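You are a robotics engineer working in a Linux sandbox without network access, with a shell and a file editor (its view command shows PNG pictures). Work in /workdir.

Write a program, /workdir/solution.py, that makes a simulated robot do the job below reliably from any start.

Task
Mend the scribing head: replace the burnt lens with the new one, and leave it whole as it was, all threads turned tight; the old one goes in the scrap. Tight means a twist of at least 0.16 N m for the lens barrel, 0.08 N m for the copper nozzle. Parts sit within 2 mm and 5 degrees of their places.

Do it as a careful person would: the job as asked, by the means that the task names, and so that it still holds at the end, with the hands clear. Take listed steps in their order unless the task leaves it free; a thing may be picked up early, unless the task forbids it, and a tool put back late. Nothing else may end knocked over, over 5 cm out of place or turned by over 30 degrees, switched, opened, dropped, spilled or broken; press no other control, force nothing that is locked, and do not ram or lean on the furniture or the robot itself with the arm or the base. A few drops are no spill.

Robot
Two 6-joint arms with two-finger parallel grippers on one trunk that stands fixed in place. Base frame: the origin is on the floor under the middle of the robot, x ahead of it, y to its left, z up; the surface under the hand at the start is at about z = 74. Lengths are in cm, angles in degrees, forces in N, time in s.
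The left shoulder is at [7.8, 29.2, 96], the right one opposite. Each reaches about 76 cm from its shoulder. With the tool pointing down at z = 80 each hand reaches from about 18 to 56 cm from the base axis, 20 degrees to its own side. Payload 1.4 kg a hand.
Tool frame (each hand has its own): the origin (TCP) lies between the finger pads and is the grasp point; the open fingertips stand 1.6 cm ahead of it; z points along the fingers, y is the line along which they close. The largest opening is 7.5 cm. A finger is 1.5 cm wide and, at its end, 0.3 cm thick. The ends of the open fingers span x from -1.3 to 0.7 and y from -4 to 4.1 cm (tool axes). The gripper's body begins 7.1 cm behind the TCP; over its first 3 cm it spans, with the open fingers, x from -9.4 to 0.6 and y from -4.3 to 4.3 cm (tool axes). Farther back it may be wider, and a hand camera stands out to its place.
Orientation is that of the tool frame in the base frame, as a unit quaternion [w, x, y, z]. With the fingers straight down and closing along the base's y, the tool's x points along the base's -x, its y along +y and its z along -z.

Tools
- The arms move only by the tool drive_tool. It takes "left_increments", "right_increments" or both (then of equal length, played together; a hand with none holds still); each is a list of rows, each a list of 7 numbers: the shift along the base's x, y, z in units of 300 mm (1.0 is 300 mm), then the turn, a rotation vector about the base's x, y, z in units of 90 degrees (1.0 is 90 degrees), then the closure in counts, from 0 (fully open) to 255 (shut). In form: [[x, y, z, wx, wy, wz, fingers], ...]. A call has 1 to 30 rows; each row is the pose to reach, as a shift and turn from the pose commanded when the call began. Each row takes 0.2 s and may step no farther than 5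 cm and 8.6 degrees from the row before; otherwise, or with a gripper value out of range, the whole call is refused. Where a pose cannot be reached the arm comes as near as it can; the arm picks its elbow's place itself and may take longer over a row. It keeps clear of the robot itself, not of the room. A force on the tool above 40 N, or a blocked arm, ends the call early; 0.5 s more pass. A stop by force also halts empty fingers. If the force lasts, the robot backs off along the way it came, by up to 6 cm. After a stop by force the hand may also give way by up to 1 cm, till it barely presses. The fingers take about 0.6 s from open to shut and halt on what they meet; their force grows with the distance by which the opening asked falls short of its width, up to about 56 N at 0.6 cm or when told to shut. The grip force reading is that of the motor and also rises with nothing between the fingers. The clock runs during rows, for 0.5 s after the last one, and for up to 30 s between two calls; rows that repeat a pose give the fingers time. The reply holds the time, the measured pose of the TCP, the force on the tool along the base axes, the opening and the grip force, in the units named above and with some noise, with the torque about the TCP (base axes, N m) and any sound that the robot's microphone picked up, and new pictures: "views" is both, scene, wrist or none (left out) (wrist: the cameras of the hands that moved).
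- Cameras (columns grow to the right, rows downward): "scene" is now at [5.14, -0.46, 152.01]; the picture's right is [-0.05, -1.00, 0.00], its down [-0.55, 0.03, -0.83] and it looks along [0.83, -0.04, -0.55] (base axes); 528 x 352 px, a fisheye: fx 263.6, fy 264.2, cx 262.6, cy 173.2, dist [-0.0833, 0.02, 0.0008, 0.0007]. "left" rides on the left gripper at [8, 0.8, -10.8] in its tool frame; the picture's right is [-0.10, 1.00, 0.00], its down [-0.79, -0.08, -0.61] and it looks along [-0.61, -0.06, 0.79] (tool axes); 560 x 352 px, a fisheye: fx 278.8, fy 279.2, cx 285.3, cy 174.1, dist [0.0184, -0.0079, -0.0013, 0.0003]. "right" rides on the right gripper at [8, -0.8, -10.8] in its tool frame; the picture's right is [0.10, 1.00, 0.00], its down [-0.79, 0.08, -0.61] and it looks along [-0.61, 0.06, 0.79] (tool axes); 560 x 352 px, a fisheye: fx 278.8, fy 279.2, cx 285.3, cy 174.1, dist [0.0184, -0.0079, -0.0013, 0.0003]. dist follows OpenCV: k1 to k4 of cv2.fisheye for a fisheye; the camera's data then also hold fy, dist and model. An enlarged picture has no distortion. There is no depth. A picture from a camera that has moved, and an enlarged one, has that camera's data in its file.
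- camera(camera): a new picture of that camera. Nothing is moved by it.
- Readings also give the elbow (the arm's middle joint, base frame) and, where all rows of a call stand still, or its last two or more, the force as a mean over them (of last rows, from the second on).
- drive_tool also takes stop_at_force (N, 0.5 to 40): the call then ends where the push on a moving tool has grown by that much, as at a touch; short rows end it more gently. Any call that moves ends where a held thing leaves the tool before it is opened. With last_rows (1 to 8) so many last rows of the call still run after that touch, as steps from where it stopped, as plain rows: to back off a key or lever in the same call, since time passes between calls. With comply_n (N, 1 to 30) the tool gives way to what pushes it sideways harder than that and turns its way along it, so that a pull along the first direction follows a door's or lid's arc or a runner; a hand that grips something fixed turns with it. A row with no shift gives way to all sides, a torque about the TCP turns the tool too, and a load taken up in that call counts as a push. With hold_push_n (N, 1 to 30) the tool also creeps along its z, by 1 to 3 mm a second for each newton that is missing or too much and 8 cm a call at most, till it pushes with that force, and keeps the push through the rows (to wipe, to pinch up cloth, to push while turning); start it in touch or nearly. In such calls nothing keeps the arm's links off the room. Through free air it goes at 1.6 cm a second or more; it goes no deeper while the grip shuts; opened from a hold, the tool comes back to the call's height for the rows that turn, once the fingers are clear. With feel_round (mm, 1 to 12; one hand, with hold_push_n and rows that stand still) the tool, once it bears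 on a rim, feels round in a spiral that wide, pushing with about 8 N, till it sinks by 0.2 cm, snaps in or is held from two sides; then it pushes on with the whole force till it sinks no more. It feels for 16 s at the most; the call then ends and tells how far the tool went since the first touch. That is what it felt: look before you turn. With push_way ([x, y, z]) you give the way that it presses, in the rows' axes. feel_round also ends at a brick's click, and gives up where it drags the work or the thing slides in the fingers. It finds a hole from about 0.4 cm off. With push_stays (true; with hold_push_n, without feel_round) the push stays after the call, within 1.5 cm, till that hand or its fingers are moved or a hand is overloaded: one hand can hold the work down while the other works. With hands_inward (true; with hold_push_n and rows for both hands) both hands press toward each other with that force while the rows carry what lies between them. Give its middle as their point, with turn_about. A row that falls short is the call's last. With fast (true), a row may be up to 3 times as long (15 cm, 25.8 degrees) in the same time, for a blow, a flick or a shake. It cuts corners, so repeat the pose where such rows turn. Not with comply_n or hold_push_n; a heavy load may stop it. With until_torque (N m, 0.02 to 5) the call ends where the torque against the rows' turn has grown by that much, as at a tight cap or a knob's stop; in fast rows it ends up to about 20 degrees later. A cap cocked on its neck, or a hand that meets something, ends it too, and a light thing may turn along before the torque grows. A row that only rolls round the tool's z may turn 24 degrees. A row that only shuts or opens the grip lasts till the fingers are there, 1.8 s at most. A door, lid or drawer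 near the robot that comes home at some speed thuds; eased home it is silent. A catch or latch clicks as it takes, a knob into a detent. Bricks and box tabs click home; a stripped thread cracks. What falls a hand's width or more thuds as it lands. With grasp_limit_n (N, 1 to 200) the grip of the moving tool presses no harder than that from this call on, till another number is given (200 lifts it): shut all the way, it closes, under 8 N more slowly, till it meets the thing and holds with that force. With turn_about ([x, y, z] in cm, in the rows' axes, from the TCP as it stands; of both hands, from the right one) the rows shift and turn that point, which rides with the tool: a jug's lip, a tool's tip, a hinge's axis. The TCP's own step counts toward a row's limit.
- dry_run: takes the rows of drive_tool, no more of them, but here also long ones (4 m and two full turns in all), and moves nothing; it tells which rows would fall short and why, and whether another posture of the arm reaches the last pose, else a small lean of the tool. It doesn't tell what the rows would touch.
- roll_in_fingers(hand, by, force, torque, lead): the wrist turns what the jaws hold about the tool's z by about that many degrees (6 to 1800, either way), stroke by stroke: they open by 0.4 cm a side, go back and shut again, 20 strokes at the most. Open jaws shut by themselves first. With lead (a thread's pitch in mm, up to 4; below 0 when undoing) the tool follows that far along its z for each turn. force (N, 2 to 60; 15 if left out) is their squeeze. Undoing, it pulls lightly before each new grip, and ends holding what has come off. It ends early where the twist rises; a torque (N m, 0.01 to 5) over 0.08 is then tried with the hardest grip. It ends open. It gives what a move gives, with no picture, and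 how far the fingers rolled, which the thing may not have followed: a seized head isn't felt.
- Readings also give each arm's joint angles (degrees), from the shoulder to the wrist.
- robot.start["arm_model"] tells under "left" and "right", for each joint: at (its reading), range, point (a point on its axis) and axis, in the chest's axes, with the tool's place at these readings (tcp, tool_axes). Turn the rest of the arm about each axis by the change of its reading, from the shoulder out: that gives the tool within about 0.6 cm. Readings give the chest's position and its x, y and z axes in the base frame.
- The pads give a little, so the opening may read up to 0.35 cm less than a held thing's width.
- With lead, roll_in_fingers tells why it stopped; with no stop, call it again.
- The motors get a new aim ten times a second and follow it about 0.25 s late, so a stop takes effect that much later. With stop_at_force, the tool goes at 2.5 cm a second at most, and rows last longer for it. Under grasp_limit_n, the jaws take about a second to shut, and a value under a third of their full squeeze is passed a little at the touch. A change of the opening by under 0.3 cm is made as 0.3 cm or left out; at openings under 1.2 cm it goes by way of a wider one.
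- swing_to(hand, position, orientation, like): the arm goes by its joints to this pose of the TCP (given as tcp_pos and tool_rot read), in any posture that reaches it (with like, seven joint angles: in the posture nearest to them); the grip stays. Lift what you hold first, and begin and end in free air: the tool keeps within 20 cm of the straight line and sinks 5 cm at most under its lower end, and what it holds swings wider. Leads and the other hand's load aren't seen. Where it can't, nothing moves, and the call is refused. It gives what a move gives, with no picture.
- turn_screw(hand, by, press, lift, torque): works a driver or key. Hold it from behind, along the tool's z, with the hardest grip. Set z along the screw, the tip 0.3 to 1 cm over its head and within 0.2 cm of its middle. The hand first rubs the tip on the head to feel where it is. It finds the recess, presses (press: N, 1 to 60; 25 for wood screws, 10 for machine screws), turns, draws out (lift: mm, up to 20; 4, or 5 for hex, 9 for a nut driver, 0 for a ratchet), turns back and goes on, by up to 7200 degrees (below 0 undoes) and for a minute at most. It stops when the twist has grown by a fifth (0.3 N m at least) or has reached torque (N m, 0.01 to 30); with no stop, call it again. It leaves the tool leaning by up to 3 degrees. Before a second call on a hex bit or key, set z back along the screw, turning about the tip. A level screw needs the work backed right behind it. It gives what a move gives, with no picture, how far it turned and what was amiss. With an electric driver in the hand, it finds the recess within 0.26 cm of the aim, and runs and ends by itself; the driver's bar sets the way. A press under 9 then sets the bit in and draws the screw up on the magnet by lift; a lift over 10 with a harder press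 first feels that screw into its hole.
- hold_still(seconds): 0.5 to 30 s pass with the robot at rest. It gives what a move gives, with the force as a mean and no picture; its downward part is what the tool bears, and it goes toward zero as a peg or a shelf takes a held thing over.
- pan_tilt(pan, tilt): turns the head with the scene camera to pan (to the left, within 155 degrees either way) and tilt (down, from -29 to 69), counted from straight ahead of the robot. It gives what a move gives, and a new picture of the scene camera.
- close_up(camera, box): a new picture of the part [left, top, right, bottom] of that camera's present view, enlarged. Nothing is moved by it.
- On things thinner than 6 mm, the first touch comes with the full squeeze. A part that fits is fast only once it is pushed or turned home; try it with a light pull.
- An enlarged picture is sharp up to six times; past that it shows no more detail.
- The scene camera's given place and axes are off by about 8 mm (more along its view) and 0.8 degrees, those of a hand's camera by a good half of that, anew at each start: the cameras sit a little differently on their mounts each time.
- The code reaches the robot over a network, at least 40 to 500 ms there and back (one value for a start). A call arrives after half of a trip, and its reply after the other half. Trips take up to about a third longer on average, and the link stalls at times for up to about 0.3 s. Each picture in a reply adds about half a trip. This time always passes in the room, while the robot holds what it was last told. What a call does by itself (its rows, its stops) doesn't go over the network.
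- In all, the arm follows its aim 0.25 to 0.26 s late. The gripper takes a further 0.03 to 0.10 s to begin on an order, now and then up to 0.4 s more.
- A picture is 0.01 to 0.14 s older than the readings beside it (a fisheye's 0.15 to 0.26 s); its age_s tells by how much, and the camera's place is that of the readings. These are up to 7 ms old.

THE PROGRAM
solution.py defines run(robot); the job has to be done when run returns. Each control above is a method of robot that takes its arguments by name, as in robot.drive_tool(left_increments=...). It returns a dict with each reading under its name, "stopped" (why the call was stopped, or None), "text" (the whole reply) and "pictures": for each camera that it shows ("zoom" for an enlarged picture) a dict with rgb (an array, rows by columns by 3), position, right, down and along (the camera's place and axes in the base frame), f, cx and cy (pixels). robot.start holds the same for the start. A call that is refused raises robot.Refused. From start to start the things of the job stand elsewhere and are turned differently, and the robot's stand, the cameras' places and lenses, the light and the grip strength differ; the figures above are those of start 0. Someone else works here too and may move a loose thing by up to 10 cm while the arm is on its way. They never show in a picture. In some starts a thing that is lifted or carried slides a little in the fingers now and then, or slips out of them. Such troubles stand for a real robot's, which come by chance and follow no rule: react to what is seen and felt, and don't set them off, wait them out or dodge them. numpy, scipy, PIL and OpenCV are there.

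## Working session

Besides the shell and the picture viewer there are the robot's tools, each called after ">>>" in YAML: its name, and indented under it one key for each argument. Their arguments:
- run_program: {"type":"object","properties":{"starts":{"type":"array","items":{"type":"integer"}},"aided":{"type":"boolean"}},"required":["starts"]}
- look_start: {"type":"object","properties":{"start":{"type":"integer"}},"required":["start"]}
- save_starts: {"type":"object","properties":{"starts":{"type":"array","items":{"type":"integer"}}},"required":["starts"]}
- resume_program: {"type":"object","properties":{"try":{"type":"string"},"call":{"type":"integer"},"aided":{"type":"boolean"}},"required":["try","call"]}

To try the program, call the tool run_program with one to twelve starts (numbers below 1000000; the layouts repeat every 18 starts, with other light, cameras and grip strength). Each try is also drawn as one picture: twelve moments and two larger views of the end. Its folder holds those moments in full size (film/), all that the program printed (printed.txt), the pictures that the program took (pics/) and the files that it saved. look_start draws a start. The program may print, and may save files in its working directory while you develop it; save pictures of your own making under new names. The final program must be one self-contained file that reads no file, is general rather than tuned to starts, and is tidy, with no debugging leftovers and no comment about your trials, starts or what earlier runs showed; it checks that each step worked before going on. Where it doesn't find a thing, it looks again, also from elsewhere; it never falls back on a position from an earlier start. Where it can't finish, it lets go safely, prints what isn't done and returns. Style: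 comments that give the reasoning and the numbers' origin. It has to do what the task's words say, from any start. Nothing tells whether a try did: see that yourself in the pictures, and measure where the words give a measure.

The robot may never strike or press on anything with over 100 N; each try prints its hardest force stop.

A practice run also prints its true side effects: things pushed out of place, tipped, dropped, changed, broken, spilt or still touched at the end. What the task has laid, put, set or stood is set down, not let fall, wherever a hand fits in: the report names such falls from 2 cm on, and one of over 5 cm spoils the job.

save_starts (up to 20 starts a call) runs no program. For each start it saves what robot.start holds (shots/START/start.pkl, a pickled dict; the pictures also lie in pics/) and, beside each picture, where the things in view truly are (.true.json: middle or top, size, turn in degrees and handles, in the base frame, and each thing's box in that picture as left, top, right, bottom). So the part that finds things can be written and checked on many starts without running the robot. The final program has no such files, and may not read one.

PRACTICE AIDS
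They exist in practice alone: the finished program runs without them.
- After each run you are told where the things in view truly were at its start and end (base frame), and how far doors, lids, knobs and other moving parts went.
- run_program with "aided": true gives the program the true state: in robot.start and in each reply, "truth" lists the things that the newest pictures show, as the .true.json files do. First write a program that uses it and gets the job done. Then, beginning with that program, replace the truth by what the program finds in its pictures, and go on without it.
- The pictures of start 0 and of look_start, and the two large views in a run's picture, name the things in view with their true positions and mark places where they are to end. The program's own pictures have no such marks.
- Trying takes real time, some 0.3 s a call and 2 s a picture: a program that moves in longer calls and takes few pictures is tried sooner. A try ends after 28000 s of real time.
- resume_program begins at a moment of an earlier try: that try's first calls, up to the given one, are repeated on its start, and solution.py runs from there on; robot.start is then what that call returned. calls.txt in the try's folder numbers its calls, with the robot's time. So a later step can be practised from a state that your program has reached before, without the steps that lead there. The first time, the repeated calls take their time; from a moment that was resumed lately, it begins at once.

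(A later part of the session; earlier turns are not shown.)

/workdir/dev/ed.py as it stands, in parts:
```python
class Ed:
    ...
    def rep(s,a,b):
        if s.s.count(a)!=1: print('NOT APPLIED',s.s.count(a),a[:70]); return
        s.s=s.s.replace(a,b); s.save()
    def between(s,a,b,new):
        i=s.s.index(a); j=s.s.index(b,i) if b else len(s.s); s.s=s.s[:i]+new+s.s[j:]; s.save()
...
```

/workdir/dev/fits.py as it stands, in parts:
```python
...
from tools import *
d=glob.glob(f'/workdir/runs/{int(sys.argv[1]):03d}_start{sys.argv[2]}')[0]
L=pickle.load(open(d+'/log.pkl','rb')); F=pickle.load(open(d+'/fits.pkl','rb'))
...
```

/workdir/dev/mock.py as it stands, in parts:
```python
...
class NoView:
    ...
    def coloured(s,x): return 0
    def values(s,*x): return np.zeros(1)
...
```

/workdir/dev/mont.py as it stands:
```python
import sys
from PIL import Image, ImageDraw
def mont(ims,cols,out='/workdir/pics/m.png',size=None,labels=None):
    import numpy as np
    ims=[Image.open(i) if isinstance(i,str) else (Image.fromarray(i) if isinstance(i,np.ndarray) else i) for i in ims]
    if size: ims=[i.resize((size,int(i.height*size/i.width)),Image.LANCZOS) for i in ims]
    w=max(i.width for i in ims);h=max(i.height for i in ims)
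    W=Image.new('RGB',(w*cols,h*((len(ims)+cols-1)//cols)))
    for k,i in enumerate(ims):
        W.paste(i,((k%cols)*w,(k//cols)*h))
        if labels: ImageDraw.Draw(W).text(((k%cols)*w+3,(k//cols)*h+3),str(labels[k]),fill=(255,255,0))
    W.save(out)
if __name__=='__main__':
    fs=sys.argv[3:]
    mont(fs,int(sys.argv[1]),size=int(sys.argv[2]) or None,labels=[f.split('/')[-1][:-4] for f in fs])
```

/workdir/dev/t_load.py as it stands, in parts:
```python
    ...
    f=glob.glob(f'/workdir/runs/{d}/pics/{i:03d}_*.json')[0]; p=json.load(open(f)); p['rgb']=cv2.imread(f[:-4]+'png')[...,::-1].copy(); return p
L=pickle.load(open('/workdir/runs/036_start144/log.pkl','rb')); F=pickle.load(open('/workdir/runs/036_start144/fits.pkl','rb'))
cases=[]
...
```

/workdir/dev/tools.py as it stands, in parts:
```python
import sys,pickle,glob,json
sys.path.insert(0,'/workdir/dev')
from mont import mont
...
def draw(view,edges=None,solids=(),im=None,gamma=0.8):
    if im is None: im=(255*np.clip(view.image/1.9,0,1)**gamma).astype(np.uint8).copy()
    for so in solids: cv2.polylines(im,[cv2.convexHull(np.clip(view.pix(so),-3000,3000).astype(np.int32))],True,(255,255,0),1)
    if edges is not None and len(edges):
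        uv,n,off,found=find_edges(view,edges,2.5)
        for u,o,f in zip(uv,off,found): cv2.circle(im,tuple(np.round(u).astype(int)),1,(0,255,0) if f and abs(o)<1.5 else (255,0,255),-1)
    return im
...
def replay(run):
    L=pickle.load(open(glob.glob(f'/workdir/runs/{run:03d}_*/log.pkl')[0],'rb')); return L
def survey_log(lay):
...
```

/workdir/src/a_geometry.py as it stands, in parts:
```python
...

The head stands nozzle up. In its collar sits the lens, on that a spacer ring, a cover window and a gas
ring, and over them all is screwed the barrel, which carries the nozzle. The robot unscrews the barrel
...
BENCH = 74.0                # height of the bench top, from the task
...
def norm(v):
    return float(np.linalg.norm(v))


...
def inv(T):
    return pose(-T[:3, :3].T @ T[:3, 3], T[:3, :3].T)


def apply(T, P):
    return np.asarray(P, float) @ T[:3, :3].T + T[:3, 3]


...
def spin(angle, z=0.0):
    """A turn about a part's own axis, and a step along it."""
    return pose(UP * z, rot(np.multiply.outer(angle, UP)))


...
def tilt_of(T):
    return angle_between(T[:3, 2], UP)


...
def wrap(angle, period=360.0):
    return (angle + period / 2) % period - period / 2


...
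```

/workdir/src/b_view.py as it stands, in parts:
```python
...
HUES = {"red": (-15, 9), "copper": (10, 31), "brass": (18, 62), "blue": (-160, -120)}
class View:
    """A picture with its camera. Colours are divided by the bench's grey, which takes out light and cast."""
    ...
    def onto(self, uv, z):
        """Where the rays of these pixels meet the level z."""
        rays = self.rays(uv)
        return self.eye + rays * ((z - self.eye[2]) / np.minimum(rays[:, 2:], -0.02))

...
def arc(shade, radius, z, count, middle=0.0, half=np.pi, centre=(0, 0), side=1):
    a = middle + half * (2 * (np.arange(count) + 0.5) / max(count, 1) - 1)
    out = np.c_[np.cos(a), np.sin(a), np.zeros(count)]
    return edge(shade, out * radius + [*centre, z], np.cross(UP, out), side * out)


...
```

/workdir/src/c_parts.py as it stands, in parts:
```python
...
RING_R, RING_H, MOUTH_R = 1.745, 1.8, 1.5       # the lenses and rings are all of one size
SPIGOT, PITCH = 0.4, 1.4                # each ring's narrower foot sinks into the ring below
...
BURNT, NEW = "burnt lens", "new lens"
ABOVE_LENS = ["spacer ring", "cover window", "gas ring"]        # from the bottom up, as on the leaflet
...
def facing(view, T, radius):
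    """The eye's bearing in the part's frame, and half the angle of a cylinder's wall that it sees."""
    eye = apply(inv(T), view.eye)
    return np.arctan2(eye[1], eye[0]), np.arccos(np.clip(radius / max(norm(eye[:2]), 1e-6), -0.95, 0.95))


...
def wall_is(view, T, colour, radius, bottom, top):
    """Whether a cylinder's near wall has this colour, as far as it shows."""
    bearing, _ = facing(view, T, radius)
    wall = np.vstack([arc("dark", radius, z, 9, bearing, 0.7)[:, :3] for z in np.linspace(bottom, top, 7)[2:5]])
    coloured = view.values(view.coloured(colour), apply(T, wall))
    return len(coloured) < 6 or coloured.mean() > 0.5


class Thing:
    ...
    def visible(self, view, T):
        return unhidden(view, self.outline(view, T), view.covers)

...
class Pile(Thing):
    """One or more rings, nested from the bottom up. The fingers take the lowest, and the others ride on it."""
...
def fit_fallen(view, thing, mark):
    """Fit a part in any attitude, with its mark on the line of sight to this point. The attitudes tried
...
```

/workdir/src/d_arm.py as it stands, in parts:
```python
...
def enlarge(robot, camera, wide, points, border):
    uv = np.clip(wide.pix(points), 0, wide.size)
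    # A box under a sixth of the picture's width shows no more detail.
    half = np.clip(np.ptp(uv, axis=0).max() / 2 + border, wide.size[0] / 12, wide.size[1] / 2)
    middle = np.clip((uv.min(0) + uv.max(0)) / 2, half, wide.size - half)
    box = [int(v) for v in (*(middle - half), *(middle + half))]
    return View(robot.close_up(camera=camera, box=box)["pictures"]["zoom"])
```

```bash
cd /workdir; python3 dev/fits.py 46 187 170 173 186 189 205 208; cp pics/m.png pics/m1.png; python3 dev/fits.py 46 189 104 137 139 164 95 108; cat src/b_view.py
```

```text
# ---------------------------------------------------------------- pictures

# Mixes of red, green and blue in which a material stands out from what lies beside it.
SHADES = {
    "dark": (-1 / 3, -1 / 3, -1 / 3), "light": (1 / 3, 1 / 3, 1 / 3), "white": (0, 0.3, 0.7),
    "copper": (1, -0.3, -0.7), "brass": (0.3, 0.7, -1), "red": (1, -0.5, -0.5), "blue": (-1, 0, 1),
    "copper on red": (-0.3, 1, -0.7),
}
WHITE = list(SHADES).index("white")     # in shadow it is darker than the bench, so its edges count either way
# The hues of the coloured materials, in degrees. Brass has 40, but 21 where it mirrors the red tray.
HUES = {"red": (-15, 9), "copper": (10, 31), "brass": (18, 62), "blue": (-160, -120)}


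class View:
    """A picture with its camera. Colours are divided by the bench's grey, which takes out light and cast."""

    def __init__(self, picture):
        self.rgb = picture["rgb"]
        self.size = np.array(self.rgb.shape[1::-1])
        axes = np.array([picture["right"], picture["down"], picture["along"]]).T
        self.given = pose(picture["position"], Rotation.from_matrix(axes).as_matrix())
        self.T = self.given
        self.focal = np.array([picture["f"], picture.get("fy", picture["f"])])
        self.centre = np.array([picture["cx"], picture["cy"]])
        self.fisheye = np.r_[np.array(picture["dist"])[::-1], 1.0] if picture.get("model") == "fisheye" else None
        pixels = self.rgb[::4, ::4].reshape(-1, 3).astype(np.float32)
        level = pixels.mean(1)
        grey = (np.ptp(pixels, axis=1) < 0.25 * pixels.max(1)) & (level > 0.5 * np.percentile(level, 90))
        self.image = self.rgb / np.median(pixels[grey] if grey.any() else pixels + 1, axis=0)
        self.covers = []        # convex sets of points that hide what lies behind them
        self._shades = {}

    @property
    def eye(self):
        return self.T[:3, 3]

    def pix(self, P):
        c = apply(inv(self.T), np.atleast_2d(P))
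        if self.fisheye is None:
            return c[:, :2] / np.maximum(c[:, 2:], 0.1) * self.focal + self.centre
        r = np.maximum(np.hypot(c[:, 0], c[:, 1]), 1e-9)
        a = np.arctan2(r, c[:, 2])
        return c[:, :2] * (a * np.polyval(self.fisheye, a * a) / r)[:, None] * self.focal + self.centre

    def rays(self, uv):
        m = (np.atleast_2d(uv) - self.centre) / self.focal
        if self.fisheye is not None:
            a = r = np.maximum(np.hypot(m[:, 0], m[:, 1]), 1e-9)
            for _ in range(8):
                a = r / np.polyval(self.fisheye, a * a)
            m = m * (np.tan(np.minimum(a, 1.5)) / r)[:, None]
        return unit(np.c_[m, np.ones(len(m))]) @ self.T[:3, :3].T

    def onto(self, uv, z):
        """Where the rays of these pixels meet the level z."""
        rays = self.rays(uv)
        return self.eye + rays * ((z - self.eye[2]) / np.minimum(rays[:, 2:], -0.02))

    def scale(self, point):
        """Pixels to the centimetre at this point."""
        across = unit(np.cross(self.T[:3, 1], point - self.eye))
        return 10 * norm(np.diff(self.pix([point, point + 0.1 * across]), axis=0))

    def inside(self, uv, border=3):
        return ((uv > border) & (uv < self.size - 1 - border)).all(-1)

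    def shade(self, name, blur=0.8):
        if (name, blur) not in self._shades:
            self._shades[name, blur] = cv2.GaussianBlur(self.image @ np.float32(SHADES[name]), (0, 0), blur)
        return self._shades[name, blur]

    def coloured(self, name):
        """1 at the pixels that have this material's colour, else 0."""
        if name not in self._shades:
            hue, saturation, value = cv2.split(cv2.cvtColor(cv2.GaussianBlur(self.image, (0, 0), 0.8), cv2.COLOR_RGB2HSV))
            if name == "white":     # in shadow it is no lighter than the bench, but always 0.08 to 0.11 warmer
                mask = (hue < 75) & (saturation > 0.045) & (saturation < 0.25) & (value > 0.85)
            else:
                mask = (wrap(hue) > HUES[name][0]) & (wrap(hue) < HUES[name][1]) & (saturation > 0.35) & (value > 0.25)
            self._shades[name] = np.float32(mask)
        return self._shades[name]

    def values(self, image, points):
        """The values of an image of this view at those points that show."""
        uv = self.pix(points)
        return sample(image, uv[self.inside(uv) & ~self.behind(uv, self.covers)])

    def covered(self, solids):
        """The same view with more covers."""
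        view = copy.copy(self)
        view.covers = self.covers + [solid for solid in solids if apply(inv(self.T), solid)[:, 2].min() > 1]
        return view

    def behind(self, uv, solids, border=3.0):
        """Which pixels fall on the outline of one of these convex sets of points, or near it."""
        hidden = np.zeros(len(uv), bool)
        for solid in solids:
            corners = cv2.convexHull(self.pix(solid).astype(np.float32))[:, 0].astype(float)
            sides = unit(np.roll(corners, -1, 0) - corners)
            normals = np.c_[sides[:, 1], -sides[:, 0]]
            normals *= np.sign(((corners - corners.mean(0)) * normals).sum(1))[:, None]
            hidden |= (uv @ normals.T - (corners * normals).sum(1)).max(1) < border
        return hidden


def sample(image, uv):
    return ndimage.map_coordinates(image, [uv[..., 1], uv[..., 0]], order=1, mode="nearest")


# ---------------------------------------------------------------- fitting outlines to pictures
# An outline is a table with a row for each point on a part's visible edges: the point, the edge's
# direction, the way out of the material, and the index of the shade that falls off there.

def edge(shade, points, along, out):
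    along, out = np.broadcast_to(along, points.shape), np.broadcast_to(out, points.shape)
    return np.c_[points, along, out, np.full(len(points), list(SHADES).index(shade))]


def arc(shade, radius, z, count, middle=0.0, half=np.pi, centre=(0, 0), side=1):
    a = middle + half * (2 * (np.arange(count) + 0.5) / max(count, 1) - 1)
    out = np.c_[np.cos(a), np.sin(a), np.zeros(count)]
    return edge(shade, out * radius + [*centre, z], np.cross(UP, out), side * out)


def bevel(shade, eye, start, end, out, radius, count):
    """The silhouette of a rounded edge whose axis runs from start to end."""
    points = start + np.linspace(0.06, 0.94, count)[:, None] * (end - start)
    along = unit(end - start)
    normal = unit(np.cross(along, points - eye))
    normal *= np.sign(normal @ out)[:, None]
    return edge(shade, points + radius * normal, along, normal)


def placed(T, edges):
    edges = np.vstack(edges)
    return np.c_[apply(T, edges[:, :3]), edges[:, 3:6] @ T[:3, :3].T, edges[:, 6:9] @ T[:3, :3].T, edges[:, 9]]


def unhidden(view, edges, solids):
    uv = view.pix(edges[:, :3])
    return edges[view.inside(uv) & ~view.behind(uv, solids)]


def in_picture(view, edges):
    """The pixels of an outline, and its outward normals there."""
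    uv = view.pix(edges[:, :3])
    along = unit(view.pix(edges[:, :3] + 0.01 * edges[:, 3:6]) - uv)
    normal = np.c_[along[:, 1], -along[:, 0]]
    out = view.pix(edges[:, :3] + 0.01 * edges[:, 6:9]) - uv
    return uv, normal * np.sign((out * normal).sum(1))[:, None]


def find_edges(view, edges, reach):
    """How far along each normal, within `reach` pixels, the shade falls most steeply, and whether it does."""
    uv, normal = in_picture(view, edges)
    steps = np.arange(-np.ceil(reach) - 1.5, np.ceil(reach) + 1.6, 0.5)
    profile = np.zeros((len(uv), len(steps)))
    for index, shade in enumerate(SHADES):
        rows = edges[:, 9] == index
        if rows.any():
            profile[rows] = sample(view.shade(shade), uv[rows, None] + steps[:, None] * normal[rows, None])
    fall, steps = profile[:, :-2] - profile[:, 2:], steps[1:-1]
    fall = np.where(edges[:, 9:] == WHITE, np.abs(fall), fall)
    peak = (fall[:, 1:-1] >= fall[:, :-2]) & (fall[:, 1:-1] >= fall[:, 2:])
    # Near edges are favoured, and beyond a clear step more contrast counts for nothing.
    merit = np.minimum(fall[:, 1:-1], 0.12) * peak * np.exp(-0.5 * (steps[1:-1] / reach) ** 2)
    k, rows = merit.argmax(1) + 1, np.arange(len(uv))
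    before, at, after = fall[rows, k - 1], fall[rows, k], fall[rows, k + 1]
    offset = steps[k] + 0.25 * np.clip((before - after) / np.minimum(before + after - 2 * at, -1e-6), -1, 1)
    return uv, normal, offset, merit.max(1) > 0.02      # 2 % of the bench's grey is above the grain


class Fit:
    """A part's pose in a view; `share` of its outline's `count` points was found there, `doubt` is the pose's covariance."""

    def __init__(self, T, share=0.0, count=0, doubt=None):
        self.T, self.share, self.count, self.doubt = T, share, count, doubt
        self.score = count * (2 * share - 1)        # points found less points missed


def refine(view, outline, T, slack, reach, prior=None):
    """Pull outline(view, T) on to the picture's edges. `slack` is how far the pose may well lie from
    `prior` (shift and turn, in the base's axes), `reach` how far off the outline may be at first (cm)."""
    prior = T if prior is None else prior
    stiffness = np.diag(1 / np.square(slack))
    reach = max(3.0, reach * view.scale(T[:3, 3]))
    for reach in [*np.geomspace(reach, 3.0, 5), 2.5, 2.5]:
        edges = outline(view, T)
        if len(edges) < 12:
            return Fit(T)
        uv, normal, offset, found = find_edges(view, edges, reach)
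        pull = np.stack([((view.pix(edges[:, :3] + 0.01 * e) - uv) * normal).sum(1) / 0.01 for e in np.eye(3)], 1)
        J = np.c_[pull, np.radians(np.cross(edges[:, :3] - T[:3, 3], pull))]
        step, strayed = np.zeros(6), gap(T, prior)
        for width in np.geomspace(reach, max(1.5, reach / 2.5), 4):
            # Neighbouring points err alike, so each counts as good to a quarter of the width only.
            miss = offset - J @ step
            weight = found / (1 + (2 * miss / width) ** 2) ** 2 / (width / 2) ** 2
            information = J.T @ (J * weight[:, None]) + stiffness
            step = np.linalg.solve(information, J.T @ (weight * offset) - stiffness @ strayed)
        T = nudge(T, step)
    return Fit(T, float(np.mean(found & (np.abs(offset - J @ step) < 1.5))), len(edges), np.linalg.inv(information))


def search(view, outline, guesses, reach):
    """Slide each guess's outline over the picture by up to `reach` cm; the pose that suits the edges best."""
    best, best_score, slopes = guesses[0], -np.inf, {}
    for T in guesses:
        edges = outline(view, T)
        if len(edges) < 12:
            continue
        edges = edges[::max(1, len(edges) // 80)]
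        middle = edges[:, :3].mean(0)
        uv, normal = in_picture(view, edges)
        span = reach * view.scale(middle)
        stride = int(np.clip(span / 22, 2, 5))
        count = int(span // stride)
        shifts = stride * np.mgrid[-count:count + 1, -count:count + 1].reshape(2, -1).T
        score = np.zeros(len(shifts))
        for index in np.unique(edges[:, 9]).astype(int):
            if (index, stride) not in slopes:
                slopes[index, stride] = np.gradient(view.shade(list(SHADES)[index], 0.7 * stride))
            down, right = slopes[index, stride]
            rows = edges[:, 9] == index
            at = np.clip(np.round(uv[rows]).astype(int)[:, None] + shifts, 0, view.size - 1)
            gx, gy = right[at[..., 1], at[..., 0]], down[at[..., 1], at[..., 0]]
            fall = -(gx * normal[rows, :1] + gy * normal[rows, 1:])
            fall = np.abs(fall) if index == WHITE else fall
            # Edges that run another way count for little; a step of 20 % of the grey is a full one.
            score += np.clip(2 * fall - np.hypot(gx, gy), 0, 0.11 / stride).sum(0) * stride / len(edges)
        if score.max() > best_score:
            ray = view.rays(view.pix(middle) + shifts[score.argmax()])[0]
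            best_score, best = score.max(), pose(view.eye + ray * norm(middle - view.eye) - middle) @ T
    return best
```

View /workdir/pics/m1.png

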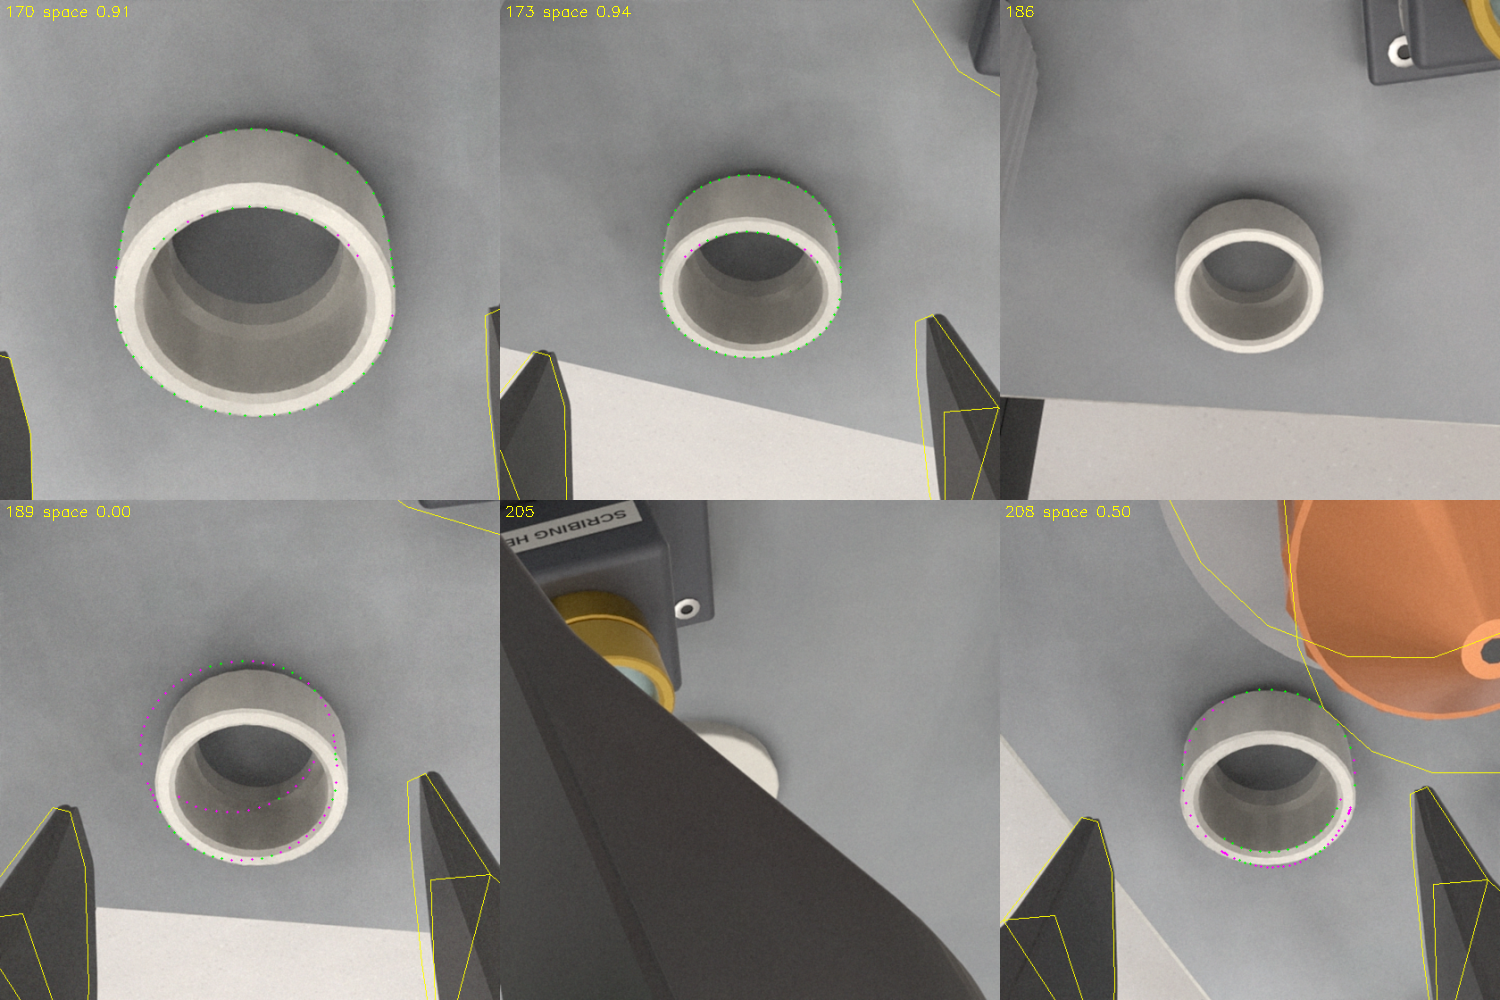

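View /workdir/pics/m.png

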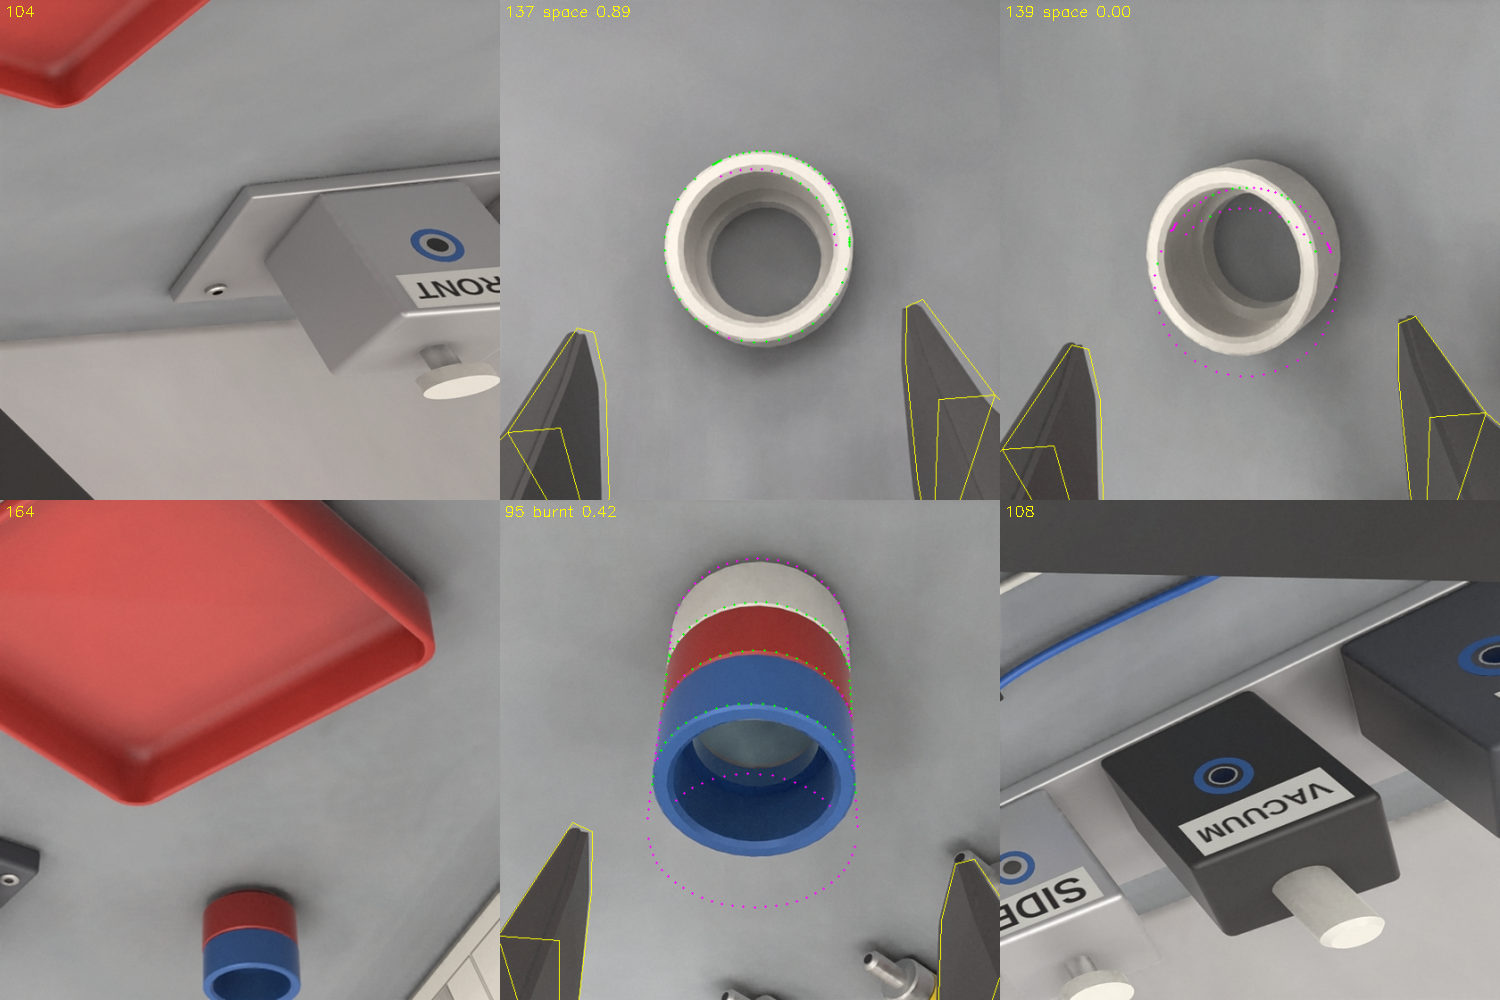

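```bash
cd /workdir; cat dev/tools.py | head -40; cat > dev/white.py <<'E'
import sys; sys.path.insert(0,'/workdir/dev')
from tools import *
rows=[]
for d in sorted(glob.glob('/workdir/runs/04[2-6]_start*')):
    try: L=pickle.load(open(d+'/log.pkl','rb')); F=pickle.load(open(d+'/fits.pkl','rb'))
    except Exception: continue
    for f in F:
        rings=f[8][0]
        if 'spacer ring' not in rings or f[1]=='head' or f[2]<0.8: continue
        v=View(list(L[f[0]][2]['pictures'].values())[0]); v.T=f[3]; v.covers=f[7]
        T=f[5]@spin(0,PITCH*rings.index('spacer ring'))
        b,half=facing(v,T,RING_R)
        wall=apply(T,np.vstack([arc("dark",RING_R,z,9,b,0.7)[:,:3] for z in np.linspace(SPIGOT,RING_H,7)[2:5]]))
        h,s,val=cv2.split(cv2.cvtColor(cv2.GaussianBlur(v.image,(0,0),0.8),cv2.COLOR_RGB2HSV))
        S=v.values(s,wall)
        if len(S)<6: continue
        warm=v.values(v.image[...,0]-v.image[...,2],wall)/v.values(val,wall)
        rows.append((v.values(v.coloured('white'),wall).mean(),np.median(S),np.median(v.values(val,wall)),np.median(warm),len(rings),d[-3:],f[0]))
rows.sort(); print(len(rows))
for r in rows[:22]: print('%.2f sat %.3f val %.2f warm %.3f n%d %s:%d'%r)
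A=np.array([r[:4] for r in rows]); print(np.percentile(A,[0,2,10,50,90,100],axis=0).round(3))
E
OMP_NUM_THREADS=1 python3 dev/white.py
```

```text
import sys,pickle,glob,json
sys.path.insert(0,'/workdir/dev')
from mont import mont
for _f in sorted(glob.glob('/workdir/src/[a-y]_*.py')): exec(compile(open(_f).read(),_f,'exec'))
np.set_printoptions(suppress=True,linewidth=170,precision=2)
class Fake:
    def __init__(s,start): s.start=start
def draw(view,edges=None,solids=(),im=None,gamma=0.8):
    if im is None: im=(255*np.clip(view.image/1.9,0,1)**gamma).astype(np.uint8).copy()
    for so in solids: cv2.polylines(im,[cv2.convexHull(np.clip(view.pix(so),-3000,3000).astype(np.int32))],True,(255,255,0),1)
    if edges is not None and len(edges):
        uv,n,off,found=find_edges(view,edges,2.5)
        for u,o,f in zip(uv,off,found): cv2.circle(im,tuple(np.round(u).astype(int)),1,(0,255,0) if f and abs(o)<1.5 else (255,0,255),-1)
    return im
def truths(n):
    d={}
    for c in ['scene','right','left']:
        for t in json.load(open(f'/workdir/shots/{n%18}/pics/000_{c}.true.json'))['things']: d[t['name']]=t
    return d
def replay(run):
    L=pickle.load(open(glob.glob(f'/workdir/runs/{run:03d}_*/log.pkl')[0],'rb')); return L
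def survey_log(lay):
    n=lay+18
    return pickle.load(open(sorted(glob.glob(f'/workdir/runs/01[34]_start{n}/log.pkl'))[-1],'rb'))
def all_truth(L):
    d={}
    for _,_,r in L:
        for t in r.get('truth',[]) or []: d[t['name']]=t
    return d
273
0.17 sat 0.033 val 0.82 warm 0.028 n1 157:511
0.21 sat 0.098 val 0.83 warm 0.099 n1 187:260
0.23 sat 0.093 val 0.84 warm 0.093 n1 187:302
0.41 sat 0.104 val 0.84 warm 0.106 n1 187:173
0.56 sat 0.047 val 1.87 warm 0.046 n1 158:171
0.63 sat 0.050 val 1.25 warm 0.052 n3 190:172
0.81 sat 0.082 val 0.93 warm 0.079 n1 187:245
0.84 sat 0.090 val 0.98 warm 0.091 n1 157:155
0.87 sat 0.090 val 0.94 warm 0.091 n1 187:286
0.93 sat 0.077 val 1.01 warm 0.078 n3 190:122
0.98 sat 0.086 val 0.99 warm 0.088 n1 187:170
0.98 sat 0.096 val 1.59 warm 0.096 n1 189:137
0.99 sat 0.068 val 1.01 warm 0.067 n3 190:170
0.99 sat 0.065 val 1.22 warm 0.066 n1 157:518
1.00 sat 0.066 val 1.26 warm 0.067 n4 181:114
1.00 sat 0.071 val 1.09 warm 0.071 n3 190:178
1.00 sat 0.071 val 1.21 warm 0.072 n4 163:91
1.00 sat 0.072 val 1.27 warm 0.071 n4 163:113
1.00 sat 0.072 val 1.03 warm 0.074 n3 190:184
1.00 sat 0.074 val 1.07 warm 0.074 n3 190:176
1.00 sat 0.074 val 1.25 warm 0.074 n4 181:82
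1.00 sat 0.074 val 1.09 warm 0.073 n3 190:180
[[0.17 0.03 0.82 0.03]
 [0.71 0.07 0.96 0.07]
 [1.   0.08 1.08 0.08]
 [1.   0.09 1.21 0.09]
 [1.   0.1  1.32 0.1 ]
 [1.   0.11 1.87 0.11]]
```

```bash
cd /workdir; python3 - <<'E'
import sys; sys.path.insert(0,'/workdir/dev')
from ed import Ed
e=Ed('b_view.py')
e.between('    def coloured(self, name):','    def values(self','''    def coloured(self, name, shaded=False):
        """1 at the pixels that have this material's colour, else 0."""
        if (name, shaded) not in self._masks:
            hue, saturation, value = cv2.split(cv2.cvtColor(cv2.GaussianBlur(self.image, (0, 0), 0.8), cv2.COLOR_RGB2HSV))
            if name == "white":     # it is 0.05 to 0.11 warmer than the bench, and in the shade as dark as 0.8
                mask = (hue < 75) & (saturation > (0.035 if shaded else 0.045)) & (saturation < 0.25) & (value > (0.6 if shaded else 0.85))
            else:
                mask = (wrap(hue) > HUES[name][0]) & (wrap(hue) < HUES[name][1]) & (saturation > 0.35) & (value > 0.25)
            self._masks[name, shaded] = np.float32(mask)
        return self._masks[name, shaded]

''')
e.rep("        self._shades = {}\n","        self._shades, self._masks = {}, {}\n")
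e=Ed('c_parts.py')
e.rep("view.values(view.coloured(colour), apply(T, wall))","view.values(view.coloured(colour, shaded=True), apply(T, wall))")
E
cat > dev/sp.py <<'E'
# replays fit_fallen on the close-ups of a search: sp.py run start ref first last rings
import sys,time; sys.path.insert(0,'/workdir/dev')
from tools import *
d=glob.glob(f'/workdir/runs/{int(sys.argv[1]):03d}_start{sys.argv[2]}')[0]
L=pickle.load(open(d+'/log.pkl','rb')); F=pickle.load(open(d+'/fits.pkl','rb'))
ref,a,b=map(int,sys.argv[3:6]); names=dict(b=BURNT,n=NEW,s=ABOVE_LENS[0],c=ABOVE_LENS[1],g=ABOVE_LENS[2])
pic=lambda i:list(L[i][2]['pictures'].values())[0]
f=[f for f in F if f[0]==ref][0]; corr=f[3]@inv(View(pic(ref)).given); ims=[]
for i in range(a,b+1):
    if L[i][0]!='close_up': continue
    v=View(pic(i)); v.T=corr@v.given; im=draw(v)
    for code in sys.argv[6:]:
        p=Pile([names[c] for c in code]); p.toppled=True; t0=time.time()
        mark=v.onto(v.size/2,BENCH+p.mark()[1])[0]
        fit=fit_fallen(v,p,mark)
        if fit.count: print(i,code,f'{fit.share:.2f} {fit.score:.0f}',fit.T[:3,3],f'tilt {tilt_of(fit.T):.0f} {time.time()-t0:.1f}s dist {norm(v.eye-fit.T[:3,3]):.0f}'); im=draw(v,p.visible(v,fit.T),(),im)
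    im=cv2.resize(im,(400,400),interpolation=cv2.INTER_AREA); cv2.putText(im,str(i),(4,16),0,0.5,(255,255,0),1); ims.append(im)
rows=[np.hstack(ims[i:i+4]) for i in range(0,len(ims),4)]; w=max(r.shape[1] for r in rows)
cv2.imwrite('/workdir/pics/m.png',np.vstack([np.pad(r,((0,0),(0,w-r.shape[1]),(0,0))) for r in rows])[...,::-1])
E
export OMP_NUM_THREADS=1; python3 dev/sp.py 46 189 99 100 108 scg s cg; cp pics/m.png pics/m1.png; python3 dev/sp.py 46 189 143 152 164 s
```

```text
101 s 0.97 36 [25.38 14.5  76.3 ] tilt 179 1.5s dist 41
104 s 0.70 30 [41.07 25.86 77.29] tilt 138 2.8s dist 51
107 scg 0.94 134 [25.29 17.74 73.22] tilt 5 0.2s dist 32
107 cg 0.94 102 [25.39 17.7  74.63] tilt 5 0.1s dist 31
158 s 0.95 72 [24.73 14.6  75.31] tilt 3 3.4s dist 31
161 s 0.63 23 [43.63 32.82 75.03] tilt 34 2.6s dist 44
```

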